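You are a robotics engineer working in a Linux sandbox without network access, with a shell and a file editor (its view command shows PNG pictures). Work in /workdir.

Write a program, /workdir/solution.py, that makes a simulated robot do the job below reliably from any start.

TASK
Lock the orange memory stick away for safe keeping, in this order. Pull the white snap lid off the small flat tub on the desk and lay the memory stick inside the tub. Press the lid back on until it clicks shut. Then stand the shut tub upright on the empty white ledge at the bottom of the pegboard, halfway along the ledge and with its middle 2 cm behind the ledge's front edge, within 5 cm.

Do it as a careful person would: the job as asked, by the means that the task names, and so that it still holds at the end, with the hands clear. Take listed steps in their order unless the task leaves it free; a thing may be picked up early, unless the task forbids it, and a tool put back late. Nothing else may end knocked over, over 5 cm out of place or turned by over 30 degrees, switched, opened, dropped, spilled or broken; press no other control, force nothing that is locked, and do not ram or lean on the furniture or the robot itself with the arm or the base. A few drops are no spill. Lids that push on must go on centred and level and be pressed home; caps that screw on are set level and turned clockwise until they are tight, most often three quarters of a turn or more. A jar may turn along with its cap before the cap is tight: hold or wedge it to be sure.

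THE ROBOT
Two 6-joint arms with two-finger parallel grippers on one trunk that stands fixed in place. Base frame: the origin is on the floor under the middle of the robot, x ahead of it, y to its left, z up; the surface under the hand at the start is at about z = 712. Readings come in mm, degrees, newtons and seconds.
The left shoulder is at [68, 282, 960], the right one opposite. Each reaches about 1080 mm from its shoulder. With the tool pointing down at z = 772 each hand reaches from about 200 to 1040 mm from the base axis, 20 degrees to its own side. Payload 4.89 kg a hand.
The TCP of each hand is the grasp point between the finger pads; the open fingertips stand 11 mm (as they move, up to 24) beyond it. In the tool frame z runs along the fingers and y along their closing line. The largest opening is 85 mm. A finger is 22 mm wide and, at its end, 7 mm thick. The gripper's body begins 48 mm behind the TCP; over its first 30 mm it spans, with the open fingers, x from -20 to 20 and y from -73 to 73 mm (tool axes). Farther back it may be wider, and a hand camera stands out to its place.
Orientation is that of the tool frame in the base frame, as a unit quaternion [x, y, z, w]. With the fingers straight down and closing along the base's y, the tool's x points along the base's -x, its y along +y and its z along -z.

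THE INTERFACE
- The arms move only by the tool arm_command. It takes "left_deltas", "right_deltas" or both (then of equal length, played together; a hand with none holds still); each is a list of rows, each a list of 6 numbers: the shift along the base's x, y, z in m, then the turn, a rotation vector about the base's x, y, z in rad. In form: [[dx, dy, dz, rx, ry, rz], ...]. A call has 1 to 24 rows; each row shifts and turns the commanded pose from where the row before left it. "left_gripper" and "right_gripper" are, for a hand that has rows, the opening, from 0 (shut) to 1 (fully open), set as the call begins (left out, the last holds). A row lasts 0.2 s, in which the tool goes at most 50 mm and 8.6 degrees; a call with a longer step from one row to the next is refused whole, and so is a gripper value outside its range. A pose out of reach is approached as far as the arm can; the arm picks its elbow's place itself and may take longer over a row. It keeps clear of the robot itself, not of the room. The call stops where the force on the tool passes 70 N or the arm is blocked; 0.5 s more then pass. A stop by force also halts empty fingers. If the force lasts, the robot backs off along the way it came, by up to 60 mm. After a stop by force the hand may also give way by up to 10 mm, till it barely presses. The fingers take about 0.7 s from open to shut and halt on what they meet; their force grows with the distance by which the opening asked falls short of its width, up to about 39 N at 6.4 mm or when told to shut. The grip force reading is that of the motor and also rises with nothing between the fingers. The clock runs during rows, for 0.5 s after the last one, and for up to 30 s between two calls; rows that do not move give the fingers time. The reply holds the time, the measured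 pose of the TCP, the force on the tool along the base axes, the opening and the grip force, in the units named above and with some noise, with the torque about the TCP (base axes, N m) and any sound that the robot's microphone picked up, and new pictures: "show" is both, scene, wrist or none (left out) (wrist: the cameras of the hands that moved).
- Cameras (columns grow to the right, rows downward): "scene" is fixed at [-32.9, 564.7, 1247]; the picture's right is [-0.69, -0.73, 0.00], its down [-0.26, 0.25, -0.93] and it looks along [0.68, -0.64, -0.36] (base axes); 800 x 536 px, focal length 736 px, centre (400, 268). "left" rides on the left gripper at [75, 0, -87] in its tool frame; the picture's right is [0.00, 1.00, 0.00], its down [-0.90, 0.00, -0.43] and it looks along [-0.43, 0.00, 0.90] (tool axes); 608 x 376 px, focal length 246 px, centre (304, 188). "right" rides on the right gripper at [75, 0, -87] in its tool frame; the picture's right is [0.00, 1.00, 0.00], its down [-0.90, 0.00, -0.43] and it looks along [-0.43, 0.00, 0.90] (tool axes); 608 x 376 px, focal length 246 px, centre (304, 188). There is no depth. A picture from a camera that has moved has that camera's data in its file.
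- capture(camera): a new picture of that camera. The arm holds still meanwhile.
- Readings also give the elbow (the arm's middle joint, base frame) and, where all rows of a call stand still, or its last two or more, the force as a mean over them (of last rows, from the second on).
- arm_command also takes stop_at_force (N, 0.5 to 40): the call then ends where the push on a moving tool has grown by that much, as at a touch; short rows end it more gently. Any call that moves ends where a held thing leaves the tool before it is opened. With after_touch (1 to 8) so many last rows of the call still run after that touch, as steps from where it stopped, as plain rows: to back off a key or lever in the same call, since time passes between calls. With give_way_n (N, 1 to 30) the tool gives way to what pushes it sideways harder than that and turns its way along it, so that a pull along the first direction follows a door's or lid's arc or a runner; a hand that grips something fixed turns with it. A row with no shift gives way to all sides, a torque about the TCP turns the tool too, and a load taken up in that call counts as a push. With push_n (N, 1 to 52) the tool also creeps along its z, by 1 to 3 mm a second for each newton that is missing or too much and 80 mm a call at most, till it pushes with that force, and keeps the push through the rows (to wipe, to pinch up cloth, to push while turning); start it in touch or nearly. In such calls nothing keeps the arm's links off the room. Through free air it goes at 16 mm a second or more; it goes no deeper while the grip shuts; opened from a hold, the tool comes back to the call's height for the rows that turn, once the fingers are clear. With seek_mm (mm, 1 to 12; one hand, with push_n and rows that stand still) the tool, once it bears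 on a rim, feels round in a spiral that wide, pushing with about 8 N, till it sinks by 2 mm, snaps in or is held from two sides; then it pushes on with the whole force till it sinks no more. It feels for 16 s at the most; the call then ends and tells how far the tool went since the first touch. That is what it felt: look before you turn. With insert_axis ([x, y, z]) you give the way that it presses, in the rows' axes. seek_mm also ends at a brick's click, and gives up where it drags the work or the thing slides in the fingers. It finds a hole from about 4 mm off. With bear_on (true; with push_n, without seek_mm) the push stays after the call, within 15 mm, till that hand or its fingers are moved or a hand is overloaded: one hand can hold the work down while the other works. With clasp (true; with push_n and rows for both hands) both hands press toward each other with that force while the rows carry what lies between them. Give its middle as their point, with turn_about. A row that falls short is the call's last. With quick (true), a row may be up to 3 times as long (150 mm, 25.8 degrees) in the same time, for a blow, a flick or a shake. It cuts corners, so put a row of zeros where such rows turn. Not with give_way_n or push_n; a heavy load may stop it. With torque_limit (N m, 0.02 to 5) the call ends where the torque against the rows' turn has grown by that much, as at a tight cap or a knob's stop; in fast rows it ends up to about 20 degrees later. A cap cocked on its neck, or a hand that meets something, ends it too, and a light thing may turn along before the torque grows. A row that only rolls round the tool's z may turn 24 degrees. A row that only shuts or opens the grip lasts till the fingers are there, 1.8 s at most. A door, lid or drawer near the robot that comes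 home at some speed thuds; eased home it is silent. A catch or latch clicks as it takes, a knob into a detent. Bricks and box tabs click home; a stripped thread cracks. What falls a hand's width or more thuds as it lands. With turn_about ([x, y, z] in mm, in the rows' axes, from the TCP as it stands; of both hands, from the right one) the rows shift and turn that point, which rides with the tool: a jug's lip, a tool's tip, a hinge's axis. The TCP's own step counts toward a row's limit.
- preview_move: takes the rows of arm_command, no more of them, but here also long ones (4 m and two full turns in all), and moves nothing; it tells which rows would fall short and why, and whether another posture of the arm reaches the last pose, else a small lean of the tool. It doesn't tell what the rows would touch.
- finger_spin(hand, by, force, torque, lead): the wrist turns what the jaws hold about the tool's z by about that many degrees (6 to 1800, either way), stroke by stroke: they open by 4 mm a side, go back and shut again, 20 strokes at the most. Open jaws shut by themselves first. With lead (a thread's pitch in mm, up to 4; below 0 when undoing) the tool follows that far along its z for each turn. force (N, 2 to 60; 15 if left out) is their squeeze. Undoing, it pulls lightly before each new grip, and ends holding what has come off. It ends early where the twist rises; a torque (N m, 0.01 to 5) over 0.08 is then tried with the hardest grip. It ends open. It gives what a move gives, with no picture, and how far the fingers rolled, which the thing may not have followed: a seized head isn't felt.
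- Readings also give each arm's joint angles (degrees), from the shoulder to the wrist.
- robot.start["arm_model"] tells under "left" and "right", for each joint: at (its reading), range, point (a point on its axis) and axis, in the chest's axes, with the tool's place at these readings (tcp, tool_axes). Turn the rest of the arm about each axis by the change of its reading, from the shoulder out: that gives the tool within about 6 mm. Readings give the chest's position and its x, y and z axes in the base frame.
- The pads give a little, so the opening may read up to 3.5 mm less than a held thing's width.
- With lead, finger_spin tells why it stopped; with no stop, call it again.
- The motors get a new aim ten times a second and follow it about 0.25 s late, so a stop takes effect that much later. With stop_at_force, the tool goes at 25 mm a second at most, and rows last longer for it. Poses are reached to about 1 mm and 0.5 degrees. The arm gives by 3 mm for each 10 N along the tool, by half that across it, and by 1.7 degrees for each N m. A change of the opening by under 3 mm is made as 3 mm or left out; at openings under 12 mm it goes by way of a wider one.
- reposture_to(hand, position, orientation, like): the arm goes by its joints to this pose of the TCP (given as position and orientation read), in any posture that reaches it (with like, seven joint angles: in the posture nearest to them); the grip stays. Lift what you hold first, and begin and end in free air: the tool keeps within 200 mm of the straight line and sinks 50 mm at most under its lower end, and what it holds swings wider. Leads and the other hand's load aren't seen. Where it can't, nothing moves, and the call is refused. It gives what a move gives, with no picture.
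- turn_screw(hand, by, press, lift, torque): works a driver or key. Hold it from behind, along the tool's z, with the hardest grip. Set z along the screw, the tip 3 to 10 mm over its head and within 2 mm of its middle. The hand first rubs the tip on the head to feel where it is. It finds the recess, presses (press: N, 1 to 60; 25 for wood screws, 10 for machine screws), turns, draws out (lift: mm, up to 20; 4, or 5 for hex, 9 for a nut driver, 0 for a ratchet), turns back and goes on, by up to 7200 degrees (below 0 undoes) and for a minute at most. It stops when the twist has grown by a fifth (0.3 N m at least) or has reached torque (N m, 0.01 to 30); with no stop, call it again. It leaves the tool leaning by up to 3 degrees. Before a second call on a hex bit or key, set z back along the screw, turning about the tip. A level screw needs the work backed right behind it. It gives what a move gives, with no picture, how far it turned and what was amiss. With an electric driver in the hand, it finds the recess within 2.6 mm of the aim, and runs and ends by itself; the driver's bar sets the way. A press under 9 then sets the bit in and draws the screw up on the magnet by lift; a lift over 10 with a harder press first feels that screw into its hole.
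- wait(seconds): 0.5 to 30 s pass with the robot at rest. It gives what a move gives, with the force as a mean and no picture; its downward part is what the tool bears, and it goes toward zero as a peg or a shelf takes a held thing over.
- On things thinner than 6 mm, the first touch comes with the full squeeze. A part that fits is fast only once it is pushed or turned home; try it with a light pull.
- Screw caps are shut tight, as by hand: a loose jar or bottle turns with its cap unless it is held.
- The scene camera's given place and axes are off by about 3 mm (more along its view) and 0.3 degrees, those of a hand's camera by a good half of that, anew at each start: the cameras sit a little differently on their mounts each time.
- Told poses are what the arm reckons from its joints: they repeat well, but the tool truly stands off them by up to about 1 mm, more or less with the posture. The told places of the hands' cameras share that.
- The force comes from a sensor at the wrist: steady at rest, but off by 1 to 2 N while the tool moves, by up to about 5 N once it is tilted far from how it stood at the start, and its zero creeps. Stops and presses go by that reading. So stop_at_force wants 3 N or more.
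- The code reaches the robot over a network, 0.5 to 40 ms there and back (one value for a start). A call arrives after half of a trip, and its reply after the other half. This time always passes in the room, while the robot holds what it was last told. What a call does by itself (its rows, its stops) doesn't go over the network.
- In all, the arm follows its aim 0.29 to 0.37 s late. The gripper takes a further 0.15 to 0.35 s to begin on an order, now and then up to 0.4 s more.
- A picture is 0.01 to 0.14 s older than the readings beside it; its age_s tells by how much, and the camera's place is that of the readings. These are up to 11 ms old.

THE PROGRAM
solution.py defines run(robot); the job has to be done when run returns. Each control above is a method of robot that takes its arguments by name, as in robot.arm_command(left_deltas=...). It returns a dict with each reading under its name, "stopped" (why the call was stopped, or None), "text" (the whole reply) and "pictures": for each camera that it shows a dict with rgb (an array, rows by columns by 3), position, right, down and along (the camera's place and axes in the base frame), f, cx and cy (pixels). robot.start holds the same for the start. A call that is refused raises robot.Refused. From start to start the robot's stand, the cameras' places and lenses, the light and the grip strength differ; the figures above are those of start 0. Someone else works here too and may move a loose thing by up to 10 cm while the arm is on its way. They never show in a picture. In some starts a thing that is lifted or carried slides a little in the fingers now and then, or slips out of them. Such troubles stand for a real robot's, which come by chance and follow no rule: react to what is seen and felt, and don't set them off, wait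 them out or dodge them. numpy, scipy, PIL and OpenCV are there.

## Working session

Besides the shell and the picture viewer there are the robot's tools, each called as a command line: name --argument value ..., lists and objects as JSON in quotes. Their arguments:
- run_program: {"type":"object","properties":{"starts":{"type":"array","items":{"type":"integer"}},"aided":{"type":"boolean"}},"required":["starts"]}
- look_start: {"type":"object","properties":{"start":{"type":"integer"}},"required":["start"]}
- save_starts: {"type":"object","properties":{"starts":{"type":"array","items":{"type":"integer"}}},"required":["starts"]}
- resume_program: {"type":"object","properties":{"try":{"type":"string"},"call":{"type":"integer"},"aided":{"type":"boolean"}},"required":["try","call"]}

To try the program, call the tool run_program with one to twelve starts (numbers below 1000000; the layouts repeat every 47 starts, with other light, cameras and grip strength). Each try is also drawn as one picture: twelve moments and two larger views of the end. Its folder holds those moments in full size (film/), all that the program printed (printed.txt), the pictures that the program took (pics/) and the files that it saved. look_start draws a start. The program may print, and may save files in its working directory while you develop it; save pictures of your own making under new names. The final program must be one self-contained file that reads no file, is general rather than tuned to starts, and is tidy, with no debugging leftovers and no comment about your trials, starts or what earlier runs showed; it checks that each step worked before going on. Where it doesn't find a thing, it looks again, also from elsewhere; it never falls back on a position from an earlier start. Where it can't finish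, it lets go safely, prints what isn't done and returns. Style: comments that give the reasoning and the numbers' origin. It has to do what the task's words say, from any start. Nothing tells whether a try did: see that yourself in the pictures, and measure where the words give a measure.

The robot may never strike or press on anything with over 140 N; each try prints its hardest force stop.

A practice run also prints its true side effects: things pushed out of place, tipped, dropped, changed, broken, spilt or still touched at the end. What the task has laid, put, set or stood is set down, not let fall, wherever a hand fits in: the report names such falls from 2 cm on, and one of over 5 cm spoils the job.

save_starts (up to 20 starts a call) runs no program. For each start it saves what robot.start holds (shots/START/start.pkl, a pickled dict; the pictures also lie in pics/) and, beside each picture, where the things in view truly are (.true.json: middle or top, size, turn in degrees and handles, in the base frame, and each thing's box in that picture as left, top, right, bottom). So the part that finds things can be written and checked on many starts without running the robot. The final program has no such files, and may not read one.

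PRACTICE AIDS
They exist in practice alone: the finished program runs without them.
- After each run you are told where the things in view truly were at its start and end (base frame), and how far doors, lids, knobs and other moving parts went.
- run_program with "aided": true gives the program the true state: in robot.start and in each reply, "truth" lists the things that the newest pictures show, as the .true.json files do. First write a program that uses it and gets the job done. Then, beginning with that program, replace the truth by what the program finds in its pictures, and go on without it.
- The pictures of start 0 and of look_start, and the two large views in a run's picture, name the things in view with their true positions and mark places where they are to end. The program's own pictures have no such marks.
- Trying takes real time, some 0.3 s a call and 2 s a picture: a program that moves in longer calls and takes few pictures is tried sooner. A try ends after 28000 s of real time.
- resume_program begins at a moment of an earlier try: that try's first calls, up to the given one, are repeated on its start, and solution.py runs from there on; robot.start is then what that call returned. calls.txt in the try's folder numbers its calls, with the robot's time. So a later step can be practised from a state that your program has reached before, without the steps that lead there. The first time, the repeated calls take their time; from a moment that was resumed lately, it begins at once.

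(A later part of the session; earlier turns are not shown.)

run_program --starts '[3101,4217,5333,6449,7561,8677,9791,10903,12011,13127,14243,15359]' --aided false

```text
start 3101: the program ran to its end; ended at 214 s after 149 calls; force stops 0; side effects: none; picture: runs/023_start3101/film.png
truly, at the start (base frame, mm): flat clear tub middle [550.0, 50.0, 724.0], turned -90.0 degrees; memory stick middle [480.0, -128.0, 716.0], turned 0.0 degrees; big pegboard ledge top [923.0, 103.0, 916.0], turned -90.0 degrees; coloured pencil middle [910.0, -184.0, 1020.0], turned -141.0 degrees; coloured pencil middle [910.0, -163.0, 1020.0], turned -167.0 degrees; coloured pencil middle [910.0, -201.0, 1020.0], turned -133.0 degrees; coloured pencil middle [910.0, -220.0, 1020.0], turned -146.0 degrees; coloured pencil middle [917.0, -170.0, 1019.0], turned 117.0 degrees; coloured pencil middle [916.0, -228.0, 1019.0], turned -155.0 degrees; coloured pencil middle [920.0, -197.0, 1020.0], turned -8.0 degrees; coloured pencil middle [924.0, -155.0, 1016.0], turned -135.0 degrees; coloured pencil middle [923.0, -214.0, 1017.0], turned 143.0 degrees; jute pouch middle [935.0, -198.0, 1258.0], turned -90.0 degrees; jute pouch middle [935.0, -192.0, 1022.0], turned -90.0 degrees; coloured pencil middle [952.0, -203.0, 1022.0], turned 95.0 degrees; coloured pencil middle [954.0, -183.0, 1022.0], turned -10.0 degrees
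truly, at the end (base frame, mm): flat clear tub middle [922.0, 103.0, 928.0], turned -91.0 degrees; memory stick middle [923.0, 109.0, 925.0], turned 0.0 degrees; big pegboard ledge top [923.0, 103.0, 916.0], turned -90.0 degrees; flat tub lid middle [922.0, 103.0, 948.0], turned -91.0 degrees; sticker pack middle [965.0, 163.0, 1148.0], turned -90.0 degrees; coloured pencil middle [910.0, -163.0, 1020.0], turned -167.0 degrees; coloured pencil middle [924.0, -155.0, 1016.0], turned -135.0 degrees; postcard middle [965.0, 9.0, 1222.0], turned -90.0 degrees; felt pen middle [912.0, 376.0, 1010.0], turned 56.0 degrees; coloured pencil middle [917.0, -170.0, 1019.0], turned 117.0 degrees; felt pen middle [927.0, 375.0, 1014.0], turned 152.0 degrees; coloured pencil middle [910.0, -184.0, 1020.0], turned -141.0 degrees; felt pen middle [929.0, 387.0, 1007.0], turned -165.0 degrees; coloured pencil middle [910.0, -201.0, 1020.0], turned -133.0 degrees; felt pen middle [912.0, 405.0, 1014.0], turned 50.0 degrees; coloured pencil middle [920.0, -197.0, 1020.0], turned -8.0 degrees
Done: the stick is in the shut tub, and the tub stands on the ledge.

start 4217: the program ran to its end; ended at 227 s after 161 calls; force stops 0; side effects: none; picture: runs/023_start4217/film.png
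truly, at the start (base frame, mm): flat clear tub middle [550.0, 50.0, 724.0], turned -90.0 degrees; memory stick middle [480.0, -129.0, 716.0], turned 0.0 degrees; big pegboard ledge top [924.0, 103.0, 916.0], turned -90.0 degrees; jute pouch middle [935.0, -198.0, 1258.0], turned -90.0 degrees; coloured pencil middle [910.0, -163.0, 1020.0], turned -167.0 degrees; coloured pencil middle [910.0, -184.0, 1020.0], turned -141.0 degrees; coloured pencil middle [910.0, -201.0, 1020.0], turned -133.0 degrees; coloured pencil middle [910.0, -221.0, 1020.0], turned -146.0 degrees; coloured pencil middle [917.0, -171.0, 1019.0], turned 117.0 degrees; coloured pencil middle [920.0, -197.0, 1020.0], turned -8.0 degrees; coloured pencil middle [916.0, -228.0, 1019.0], turned -155.0 degrees; coloured pencil middle [924.0, -156.0, 1016.0], turned -135.0 degrees; coloured pencil middle [923.0, -214.0, 1017.0], turned 143.0 degrees; felt pen middle [914.0, 360.0, 1254.0], turned 61.0 degrees; felt pen middle [913.0, 386.0, 1254.0], turned 53.0 degrees; felt pen middle [918.0, 375.0, 1257.0], turned 56.0 degrees
truly, at the end (base frame, mm): flat clear tub middle [922.0, 103.0, 928.0], turned -91.0 degrees; memory stick middle [925.0, 108.0, 925.0], turned 2.0 degrees; big pegboard ledge top [924.0, 103.0, 916.0], turned -90.0 degrees; flat tub lid middle [922.0, 103.0, 948.0], turned -90.0 degrees; sticker pack middle [966.0, 163.0, 1148.0], turned -90.0 degrees; coloured pencil middle [910.0, -163.0, 1020.0], turned -167.0 degrees; coloured pencil middle [924.0, -156.0, 1016.0], turned -135.0 degrees; postcard middle [965.0, 9.0, 1222.0], turned -90.0 degrees; felt pen middle [912.0, 375.0, 1010.0], turned 56.0 degrees; coloured pencil middle [917.0, -171.0, 1019.0], turned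 117.0 degrees; felt pen middle [927.0, 375.0, 1014.0], turned 152.0 degrees; coloured pencil middle [910.0, -184.0, 1020.0], turned -141.0 degrees; felt pen middle [929.0, 386.0, 1007.0], turned -165.0 degrees; felt pen middle [912.0, 405.0, 1014.0], turned 50.0 degrees; coloured pencil middle [910.0, -201.0, 1020.0], turned -133.0 degrees; coloured pencil middle [920.0, -197.0, 1020.0], turned -8.0 degrees
Setback: the stick is no longer between the fingers.
Done: the stick is in the shut tub, and the tub stands on the ledge.

start 5333: the program ran to its end; ended at 247 s after 166 calls; force stops 0; side effects: none; picture: runs/023_start5333/film.png
truly, at the start (base frame, mm): flat clear tub middle [550.0, 0.0, 724.0], turned -90.0 degrees; memory stick middle [480.0, -179.0, 716.0], turned 0.0 degrees; big pegboard ledge top [924.0, 53.0, 916.0], turned -90.0 degrees; paint brush middle [909.0, -262.0, 1267.0], turned 174.0 degrees; paint brush middle [909.0, -278.0, 1267.0], turned 146.0 degrees; paint brush middle [908.0, -238.0, 1277.0], turned 89.0 degrees; paint brush middle [909.0, -218.0, 1267.0], turned -66.0 degrees; paint brush middle [914.0, -254.0, 1265.0], turned 18.0 degrees; coloured pencil middle [910.0, -271.0, 1020.0], turned -146.0 degrees; paint brush middle [914.0, -226.0, 1265.0], turned 173.0 degrees; coloured pencil middle [910.0, -251.0, 1020.0], turned -133.0 degrees; coloured pencil middle [910.0, -234.0, 1020.0], turned -141.0 degrees; coloured pencil middle [910.0, -213.0, 1020.0], turned -167.0 degrees; coloured pencil middle [916.0, -278.0, 1019.0], turned -155.0 degrees; paint brush middle [912.0, -209.0, 1282.0], turned -132.0 degrees; felt pen middle [914.0, 310.0, 1254.0], turned 61.0 degrees
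truly, at the end (base frame, mm): flat clear tub middle [923.0, 53.0, 928.0], turned -92.0 degrees; big pegboard ledge top [924.0, 53.0, 916.0], turned -90.0 degrees; flat tub lid middle [923.0, 53.0, 948.0], turned -91.0 degrees; sticker pack middle [966.0, 113.0, 1148.0], turned -90.0 degrees; coloured pencil middle [910.0, -213.0, 1020.0], turned -167.0 degrees; coloured pencil middle [924.0, -206.0, 1016.0], turned -135.0 degrees; postcard middle [965.0, -41.0, 1222.0], turned -90.0 degrees; felt pen middle [912.0, 325.0, 1010.0], turned 56.0 degrees; coloured pencil middle [917.0, -221.0, 1019.0], turned 117.0 degrees; coloured pencil middle [910.0, -234.0, 1020.0], turned -141.0 degrees; felt pen middle [929.0, 336.0, 1007.0], turned -165.0 degrees; felt pen middle [912.0, 355.0, 1014.0], turned 50.0 degrees; coloured pencil middle [920.0, -247.0, 1020.0], turned -8.0 degrees; coloured pencil middle [910.0, -251.0, 1020.0], turned -133.0 degrees; jute pouch middle [935.0, -242.0, 1022.0], turned -90.0 degrees; coloured pencil middle [954.0, -233.0, 1022.0], turned -10.0 degrees
Setback: left hand stopped in row 3 (left hand): the held thing left the tool.
Done: the stick is in the shut tub, and the tub stands on the ledge.

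start 6449: the program ran to its end; ended at 222 s after 153 calls; force stops 0; side effects: none; picture: runs/023_start6449/film.png
truly, at the start (base frame, mm): flat clear tub middle [550.0, 0.0, 724.0], turned -90.0 degrees; memory stick middle [480.0, -179.0, 716.0], turned 0.0 degrees; big pegboard ledge top [924.0, 53.0, 916.0], turned -90.0 degrees; coloured pencil middle [910.0, -251.0, 1020.0], turned -133.0 degrees; coloured pencil middle [910.0, -271.0, 1020.0], turned -146.0 degrees; coloured pencil middle [910.0, -234.0, 1020.0], turned -141.0 degrees; coloured pencil middle [910.0, -213.0, 1020.0], turned -167.0 degrees; coloured pencil middle [916.0, -278.0, 1019.0], turned -155.0 degrees; coloured pencil middle [917.0, -221.0, 1019.0], turned 117.0 degrees; coloured pencil middle [920.0, -247.0, 1020.0], turned -8.0 degrees; coloured pencil middle [923.0, -264.0, 1017.0], turned 143.0 degrees; coloured pencil middle [924.0, -206.0, 1016.0], turned -135.0 degrees; paint brush middle [909.0, -218.0, 1267.0], turned -66.0 degrees; paint brush middle [914.0, -254.0, 1265.0], turned 18.0 degrees; paint brush middle [908.0, -238.0, 1277.0], turned 89.0 degrees; paint brush middle [914.0, -226.0, 1265.0], turned 173.0 degrees
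truly, at the end (base frame, mm): flat clear tub middle [922.0, 53.0, 928.0], turned -90.0 degrees; memory stick middle [925.0, 60.0, 925.0], turned -1.0 degrees; big pegboard ledge top [924.0, 53.0, 916.0], turned -90.0 degrees; flat tub lid middle [922.0, 53.0, 948.0], turned -90.0 degrees; sticker pack middle [966.0, 113.0, 1148.0], turned -90.0 degrees; coloured pencil middle [910.0, -213.0, 1020.0], turned -167.0 degrees; coloured pencil middle [924.0, -206.0, 1016.0], turned -135.0 degrees; postcard middle [965.0, -41.0, 1222.0], turned -90.0 degrees; coloured pencil middle [917.0, -221.0, 1019.0], turned 117.0 degrees; coloured pencil middle [910.0, -234.0, 1020.0], turned -141.0 degrees; coloured pencil middle [920.0, -247.0, 1020.0], turned -8.0 degrees; coloured pencil middle [910.0, -251.0, 1020.0], turned -133.0 degrees; jute pouch middle [935.0, -242.0, 1022.0], turned -90.0 degrees; coloured pencil middle [954.0, -233.0, 1022.0], turned -10.0 degrees; coloured pencil middle [923.0, -264.0, 1017.0], turned 143.0 degrees; coloured pencil middle [910.0, -271.0, 1020.0], turned -146.0 degrees
Done: the stick is in the shut tub, and the tub stands on the ledge.

start 7561: the program ran to its end; ended at 219 s after 149 calls; force stops 0; side effects: none; picture: runs/023_start7561/film.png
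truly, at the start (base frame, mm): flat clear tub middle [550.0, 50.0, 724.0], turned -90.0 degrees; memory stick middle [480.0, -129.0, 716.0], turned 0.0 degrees; big pegboard ledge top [924.0, 103.0, 916.0], turned -90.0 degrees; jute pouch middle [935.0, -198.0, 1258.0], turned -90.0 degrees; felt pen middle [913.0, 386.0, 1254.0], turned 53.0 degrees; coloured pencil middle [910.0, -221.0, 1020.0], turned -146.0 degrees; coloured pencil middle [910.0, -201.0, 1020.0], turned -133.0 degrees; coloured pencil middle [910.0, -184.0, 1020.0], turned -141.0 degrees; coloured pencil middle [916.0, -228.0, 1019.0], turned -155.0 degrees; coloured pencil middle [910.0, -163.0, 1020.0], turned -167.0 degrees; coloured pencil middle [920.0, -197.0, 1020.0], turned -8.0 degrees; coloured pencil middle [917.0, -171.0, 1019.0], turned 117.0 degrees
truly, at the end (base frame, mm): flat clear tub middle [921.0, 103.0, 928.0], turned -91.0 degrees; memory stick middle [923.0, 109.0, 925.0], turned -1.0 degrees; big pegboard ledge top [924.0, 103.0, 916.0], turned -90.0 degrees; flat tub lid middle [921.0, 103.0, 948.0], turned -91.0 degrees; sticker pack middle [966.0, 163.0, 1148.0], turned -90.0 degrees; coloured pencil middle [910.0, -201.0, 1020.0], turned -133.0 degrees; jute pouch middle [935.0, -192.0, 1022.0], turned -90.0 degrees; coloured pencil middle [954.0, -183.0, 1022.0], turned -10.0 degrees; jute pouch middle [935.0, 407.0, 1022.0], turned -90.0 degrees; coloured pencil middle [923.0, -214.0, 1017.0], turned 143.0 degrees; coloured pencil middle [910.0, -221.0, 1020.0], turned -146.0 degrees; coloured pencil middle [952.0, -203.0, 1022.0], turned 95.0 degrees; felt pen middle [913.0, 436.0, 1010.0], turned -100.0 degrees; coloured pencil middle [916.0, -228.0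, 1019.0], turned -155.0 degrees; felt pen middle [914.0, 360.0, 1254.0], turned 61.0 degrees; jute pouch middle [935.0, 396.0, 1266.0], turned -90.0 degrees
truly, parts that move: middle desk unit third drawer slides from 0 (shut) to 313 (open) mm: 0 at the start, 0 to 0 on the way, 0 at the end
Done: the stick is in the shut tub, and the tub stands on the ledge.

start 8677: the program ran to its end; ended at 226 s after 162 calls; force stops 0; side effects: none; picture: runs/023_start8677/film.png
truly, at the start (base frame, mm): flat clear tub middle [550.0, 0.0, 724.0], turned -90.0 degrees; memory stick middle [480.0, -179.0, 716.0], turned 0.0 degrees; big pegboard ledge top [924.0, 53.0, 916.0], turned -90.0 degrees; coloured pencil middle [910.0, -271.0, 1020.0], turned -146.0 degrees; coloured pencil middle [910.0, -251.0, 1020.0], turned -133.0 degrees; coloured pencil middle [916.0, -278.0, 1019.0], turned -155.0 degrees; coloured pencil middle [910.0, -234.0, 1020.0], turned -141.0 degrees; coloured pencil middle [910.0, -213.0, 1020.0], turned -167.0 degrees; coloured pencil middle [923.0, -264.0, 1017.0], turned 143.0 degrees; coloured pencil middle [917.0, -221.0, 1019.0], turned 117.0 degrees; felt pen middle [912.0, -432.0, 1017.0], turned -52.0 degrees; felt pen middle [912.0, -447.0, 1017.0], turned 122.0 degrees; jute pouch middle [935.0, -248.0, 1258.0], turned -90.0 degrees; coloured pencil middle [924.0, -206.0, 1016.0], turned -135.0 degrees; felt pen middle [928.0, -425.0, 1011.0], turned -117.0 degrees; felt pen middle [911.0, -478.0, 1017.0], turned -41.0 degrees
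truly, at the end (base frame, mm): flat clear tub middle [920.0, 54.0, 928.0], turned -91.0 degrees; memory stick middle [923.0, 60.0, 925.0], turned -1.0 degrees; big pegboard ledge top [924.0, 53.0, 916.0], turned -90.0 degrees; flat tub lid middle [920.0, 54.0, 948.0], turned -91.0 degrees; sticker pack middle [966.0, 113.0, 1148.0], turned -90.0 degrees; postcard middle [965.0, -41.0, 1222.0], turned -90.0 degrees; jute pouch middle [935.0, -242.0, 1022.0], turned -90.0 degrees; drawing compass middle [947.0, -30.0, 1344.0], turned -90.0 degrees; jute pouch middle [935.0, -248.0, 1258.0], turned -90.0 degrees
Setback: the stick is no longer between the fingers.
Done: the stick is in the shut tub, and the tub stands on the ledge.

start 9791: the program ran to its end; ended at 217 s after 150 calls; force stops 0; side effects: none; picture: runs/023_start9791/film.png
truly, at the start (base frame, mm): flat clear tub middle [550.0, 100.0, 724.0], turned -90.0 degrees; memory stick middle [480.0, -79.0, 716.0], turned 0.0 degrees; big pegboard ledge top [924.0, 153.0, 916.0], turned -90.0 degrees; felt pen middle [912.0, 425.0, 1010.0], turned 56.0 degrees; sticker pack middle [966.0, 213.0, 1148.0], turned -90.0 degrees; felt pen middle [912.0, 455.0, 1014.0], turned 50.0 degrees; felt pen middle [927.0, 425.0, 1014.0], turned 152.0 degrees; jute pouch middle [935.0, 446.0, 1266.0], turned -90.0 degrees; felt pen middle [912.0, 470.0, 1014.0], turned -99.0 degrees; felt pen middle [929.0, 436.0, 1007.0], turned -165.0 degrees; felt pen middle [913.0, 486.0, 1010.0], turned -100.0 degrees; coloured pencil middle [910.0, -171.0, 1020.0], turned -146.0 degrees; coloured pencil middle [910.0, -151.0, 1020.0], turned -133.0 degrees; coloured pencil middle [910.0, -134.0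, 1020.0], turned -141.0 degrees; jute pouch middle [935.0, 457.0, 1022.0], turned -90.0 degrees; coloured pencil middle [916.0, -178.0, 1019.0], turned -155.0 degrees
truly, at the end (base frame, mm): flat clear tub middle [922.0, 151.0, 928.0], turned -91.0 degrees; memory stick middle [923.0, 157.0, 925.0], turned 1.0 degrees; big pegboard ledge top [924.0, 153.0, 916.0], turned -90.0 degrees; flat tub lid middle [922.0, 151.0, 948.0], turned -90.0 degrees; sticker pack middle [966.0, 213.0, 1148.0], turned -90.0 degrees; coloured pencil middle [910.0, -113.0, 1020.0], turned -167.0 degrees; coloured pencil middle [924.0, -106.0, 1016.0], turned -135.0 degrees; postcard middle [965.0, 59.0, 1222.0], turned -90.0 degrees; coloured pencil middle [917.0, -121.0, 1019.0], turned 117.0 degrees; coloured pencil middle [910.0, -134.0, 1020.0], turned -141.0 degrees; coloured pencil middle [920.0, -147.0, 1020.0], turned -8.0 degrees; coloured pencil middle [910.0, -151.0, 1020.0], turned -133.0 degrees; jute pouch middle [935.0, -142.0, 1022.0], turned -90.0 degrees; coloured pencil middle [954.0, -133.0, 1022.0], turned -10.0 degrees; coloured pencil middle [923.0, -164.0, 1017.0], turned 143.0 degrees; coloured pencil middle [910.0, -171.0, 1020.0], turned -146.0 degrees
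Done: the stick is in the shut tub, and the tub stands on the ledge.

start 10903: the program ran to its end; ended at 218 s after 148 calls; force stops 0; side effects: none; picture: runs/023_start10903/film.png
truly, at the start (base frame, mm): flat clear tub middle [550.0, 50.0, 724.0], turned -90.0 degrees; memory stick middle [480.0, -128.0, 716.0], turned 0.0 degrees; big pegboard ledge top [923.0, 103.0, 916.0], turned -90.0 degrees; jute pouch middle [935.0, 397.0, 1266.0], turned -90.0 degrees; felt pen middle [912.0, 420.0, 1014.0], turned -99.0 degrees; felt pen middle [913.0, 436.0, 1010.0], turned -100.0 degrees; jute pouch middle [935.0, 407.0, 1022.0], turned -90.0 degrees; sticker pack middle [965.0, 163.0, 1148.0], turned -90.0 degrees; paint brush middle [908.0, -188.0, 1277.0], turned 89.0 degrees; paint brush middle [909.0, -212.0, 1267.0], turned 174.0 degrees; paint brush middle [914.0, -203.0, 1265.0], turned 18.0 degrees; paint brush middle [912.0, -159.0, 1282.0], turned -132.0 degrees; coloured pencil middle [910.0, -184.0, 1020.0], turned -141.0 degrees; coloured pencil middle [910.0, -163.0, 1020.0], turned -167.0 degrees; coloured pencil middle [910.0, -201.0, 1020.0], turned -133.0 degrees; jute pouch middle [935.0, -198.0, 1258.0], turned -90.0 degrees
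truly, at the end (base frame, mm): big pegboard ledge top [923.0, 103.0, 916.0], turned -90.0 degrees; flat tub lid middle [921.0, 104.0, 948.0], turned -91.0 degrees; coloured pencil middle [910.0, -163.0, 1020.0], turned -167.0 degrees; coloured pencil middle [924.0, -155.0, 1016.0], turned -135.0 degrees; postcard middle [965.0, 9.0, 1222.0], turned -90.0 degrees; coloured pencil middle [917.0, -170.0, 1019.0], turned 117.0 degrees; coloured pencil middle [910.0, -184.0, 1020.0], turned -141.0 degrees; coloured pencil middle [910.0, -201.0, 1020.0], turned -133.0 degrees; coloured pencil middle [920.0, -197.0, 1020.0], turned -8.0 degrees; jute pouch middle [935.0, -192.0, 1022.0], turned -90.0 degrees; coloured pencil middle [954.0, -183.0, 1022.0], turned -10.0 degrees; coloured pencil middle [923.0, -214.0, 1017.0], turned 143.0 degrees; coloured pencil middle [910.0, -220.0, 1020.0], turned -146.0 degrees; coloured pencil middle [952.0, -203.0, 1022.0], turned 95.0 degrees; coloured pencil middle [916.0, -228.0, 1019.0], turned -155.0 degrees; drawing compass middle [947.0, 20.0, 1344.0], turned -90.0 degrees
Done: the stick is in the shut tub, and the tub stands on the ledge.

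start 12011: the program ran to its end; ended at 215 s after 151 calls; force stops 0; side effects: none; picture: runs/023_start12011/film.png
truly, at the start (base frame, mm): flat clear tub middle [550.0, 50.0, 724.0], turned -90.0 degrees; memory stick middle [480.0, -128.0, 716.0], turned 0.0 degrees; big pegboard ledge top [923.0, 103.0, 916.0], turned -90.0 degrees; spotted washi tape middle [420.0, 250.0, 719.0], turned -90.0 degrees; flat tub lid middle [550.0, 50.0, 743.0], turned -90.0 degrees; felt pen middle [912.0, 376.0, 1010.0], turned 56.0 degrees
truly, at the end (base frame, mm): flat clear tub middle [921.0, 104.0, 928.0], turned -90.0 degrees; memory stick middle [920.0, 110.0, 925.0], turned 0.0 degrees; big pegboard ledge top [923.0, 103.0, 916.0], turned -90.0 degrees; flat tub lid middle [921.0, 104.0, 948.0], turned -90.0 degrees; sticker pack middle [965.0, 163.0, 1148.0], turned -90.0 degrees; coloured pencil middle [910.0, -163.0, 1020.0], turned -167.0 degrees; coloured pencil middle [924.0, -155.0, 1016.0], turned -135.0 degrees; postcard middle [965.0, 9.0, 1222.0], turned -90.0 degrees; felt pen middle [912.0, 376.0, 1010.0], turned 56.0 degrees; coloured pencil middle [917.0, -170.0, 1019.0], turned 117.0 degrees; felt pen middle [927.0, 375.0, 1014.0], turned 152.0 degrees; coloured pencil middle [910.0, -184.0, 1020.0], turned -141.0 degrees; felt pen middle [929.0, 387.0, 1007.0], turned -165.0 degrees; felt pen middle [912.0, 405.0, 1014.0], turned 50.0 degrees; coloured pencil middle [920.0, -197.0, 1020.0], turned -8.0 degrees; coloured pencil middle [910.0, -201.0, 1020.0], turned -133.0 degrees
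Done: the stick is in the shut tub, and the tub stands on the ledge.

start 13127: the program ran to its end; ended at 230 s after 161 calls; force stops 0; side effects: none; picture: runs/023_start13127/film.png
truly, at the start (base frame, mm): flat clear tub middle [550.0, 50.0, 724.0], turned -90.0 degrees; memory stick middle [480.0, -129.0, 716.0], turned 0.0 degrees; big pegboard ledge top [924.0, 103.0, 916.0], turned -90.0 degrees; felt pen middle [912.0, 375.0, 1010.0], turned 56.0 degrees; felt pen middle [912.0, 405.0, 1014.0], turned 50.0 degrees; felt pen middle [912.0, 420.0, 1014.0], turned -99.0 degrees; felt pen middle [913.0, 436.0, 1010.0], turned -100.0 degrees; coloured pencil middle [910.0, -184.0, 1020.0], turned -141.0 degrees; coloured pencil middle [910.0, -201.0, 1020.0], turned -133.0 degrees; coloured pencil middle [910.0, -221.0, 1020.0], turned -146.0 degrees; felt pen middle [929.0, 386.0, 1007.0], turned -165.0 degrees; coloured pencil middle [910.0, -163.0, 1020.0], turned -167.0 degrees; coloured pencil middle [916.0, -228.0, 1019.0], turned -155.0 degrees; coloured pencil middle [917.0, -171.0, 1019.0], turned 117.0 degrees; coloured pencil middle [920.0, -197.0, 1020.0], turned -8.0 degrees; coloured pencil middle [923.0, -214.0, 1017.0], turned 143.0 degrees
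truly, at the end (base frame, mm): flat clear tub middle [924.0, 103.0, 928.0], turned -93.0 degrees; memory stick middle [928.0, 108.0, 925.0], turned -3.0 degrees; big pegboard ledge top [924.0, 103.0, 916.0], turned -90.0 degrees; flat tub lid middle [924.0, 103.0, 948.0], turned -93.0 degrees; sticker pack middle [966.0, 163.0, 1148.0], turned -90.0 degrees; coloured pencil middle [910.0, -163.0, 1020.0], turned -167.0 degrees; coloured pencil middle [924.0, -156.0, 1016.0], turned -135.0 degrees; postcard middle [965.0, 9.0, 1222.0], turned -90.0 degrees; coloured pencil middle [917.0, -171.0, 1019.0], turned 117.0 degrees; coloured pencil middle [910.0, -184.0, 1020.0], turned -141.0 degrees; coloured pencil middle [910.0, -201.0, 1020.0], turned -133.0 degrees; coloured pencil middle [920.0, -197.0, 1020.0], turned -8.0 degrees; jute pouch middle [935.0, -192.0, 1022.0], turned -90.0 degrees; coloured pencil middle [954.0, -183.0, 1022.0], turned -10.0 degrees; jute pouch middle [935.0, 407.0, 1022.0], turned -90.0 degrees; coloured pencil middle [923.0, -214.0, 1017.0], turned 143.0 degrees
truly, parts that move: lower sixth clear drawer slides from 0 (shut) to 45 (open) mm: -0 at the start, -0 to -0 on the way, -0 at the end
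Setback: the stick is no longer between the fingers.
Done: the stick is in the shut tub, and the tub stands on the ledge.

start 14243: the program ran to its end; ended at 219 s after 158 calls; force stops 0; side effects: none; picture: runs/023_start14243/film.png
truly, at the start (base frame, mm): flat clear tub middle [550.0, 50.0, 724.0], turned -90.0 degrees; memory stick middle [480.0, -128.0, 716.0], turned 0.0 degrees; big pegboard ledge top [923.0, 103.0, 916.0], turned -90.0 degrees; coloured pencil middle [910.0, -163.0, 1020.0], turned -167.0 degrees; coloured pencil middle [910.0, -184.0, 1020.0], turned -141.0 degrees; coloured pencil middle [910.0, -201.0, 1020.0], turned -133.0 degrees; coloured pencil middle [910.0, -220.0, 1020.0], turned -146.0 degrees; coloured pencil middle [917.0, -170.0, 1019.0], turned 117.0 degrees; coloured pencil middle [916.0, -228.0, 1019.0], turned -155.0 degrees; coloured pencil middle [924.0, -155.0, 1016.0], turned -135.0 degrees; coloured pencil middle [923.0, -214.0, 1017.0], turned 143.0 degrees; jute pouch middle [935.0, -198.0, 1258.0], turned -90.0 degrees; jute pouch middle [935.0, -192.0, 1022.0], turned -90.0 degrees; coloured pencil middle [952.0, -203.0, 1022.0], turned 95.0 degrees; coloured pencil middle [954.0, -183.0, 1022.0], turned -10.0 degrees; flat tub lid middle [550.0, 50.0, 743.0], turned -90.0 degrees
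truly, at the end (base frame, mm): flat clear tub middle [921.0, 104.0, 928.0], turned -91.0 degrees; memory stick middle [922.0, 110.0, 925.0], turned -1.0 degrees; big pegboard ledge top [923.0, 103.0, 916.0], turned -90.0 degrees; flat tub lid middle [921.0, 104.0, 948.0], turned -92.0 degrees; sticker pack middle [965.0, 163.0, 1148.0], turned -90.0 degrees; postcard middle [965.0, 9.0, 1222.0], turned -90.0 degrees; jute pouch middle [935.0, -192.0, 1022.0], turned -90.0 degrees; drawing compass middle [947.0, 20.0, 1344.0], turned -90.0 degrees; jute pouch middle [935.0, -198.0, 1258.0], turned -90.0 degrees
Setback: the stick is no longer between the fingers.
Done: the stick is in the shut tub, and the tub stands on the ledge.

start 15359: the program ran to its end; ended at 232 s after 161 calls; force stops 0; side effects: none; picture: runs/023_start15359/film.png
truly, at the start (base frame, mm): flat clear tub middle [550.0, 50.0, 724.0], turned -90.0 degrees; memory stick middle [480.0, -129.0, 716.0], turned 0.0 degrees; big pegboard ledge top [924.0, 103.0, 916.0], turned -90.0 degrees; coloured pencil middle [910.0, -163.0, 1020.0], turned -167.0 degrees; coloured pencil middle [920.0, -197.0, 1020.0], turned -8.0 degrees; coloured pencil middle [923.0, -214.0, 1017.0], turned 143.0 degrees; coloured pencil middle [924.0, -156.0, 1016.0], turned -135.0 degrees; paint brush middle [914.0, -204.0, 1265.0], turned 18.0 degrees; paint brush middle [912.0, -159.0, 1282.0], turned -132.0 degrees; jute pouch middle [935.0, -192.0, 1022.0], turned -90.0 degrees; jute pouch middle [935.0, -198.0, 1258.0], turned -90.0 degrees; paint brush middle [926.0, -164.0, 1270.0], turned -123.0 degrees; coloured pencil middle [952.0, -203.0, 1022.0], turned 95.0 degrees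; coloured pencil middle [954.0, -183.0, 1022.0], turned -10.0 degrees; felt pen middle [912.0, -382.0, 1017.0], turned -52.0 degrees; flat tub lid middle [550.0, 50.0, 743.0], turned -90.0 degrees
truly, at the end (base frame, mm): flat clear tub middle [920.0, 104.0, 928.0], turned -92.0 degrees; memory stick middle [921.0, 110.0, 925.0], turned -2.0 degrees; big pegboard ledge top [924.0, 103.0, 916.0], turned -90.0 degrees; flat tub lid middle [920.0, 104.0, 948.0], turned -92.0 degrees; sticker pack middle [966.0, 163.0, 1148.0], turned -90.0 degrees; coloured pencil middle [910.0, -163.0, 1020.0], turned -167.0 degrees; coloured pencil middle [924.0, -156.0, 1016.0], turned -135.0 degrees; postcard middle [965.0, 9.0, 1222.0], turned -90.0 degrees; felt pen middle [912.0, 375.0, 1010.0], turned 56.0 degrees; felt pen middle [927.0, 375.0, 1014.0], turned 152.0 degrees; felt pen middle [929.0, 386.0, 1007.0], turned -165.0 degrees; felt pen middle [912.0, 405.0, 1014.0], turned 50.0 degrees; coloured pencil middle [920.0, -197.0, 1020.0], turned -8.0 degrees; felt pen middle [925.0, 401.0, 1010.0], turned -103.0 degrees; felt pen middle [939.0, 396.0, 1010.0], turned -89.0 degrees; jute pouch middle [935.0, -192.0, 1022.0], turned -90.0 degrees
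Setback: the stick is no longer between the fingers.
Done: the stick is in the shut tub, and the tub stands on the ledge.
```

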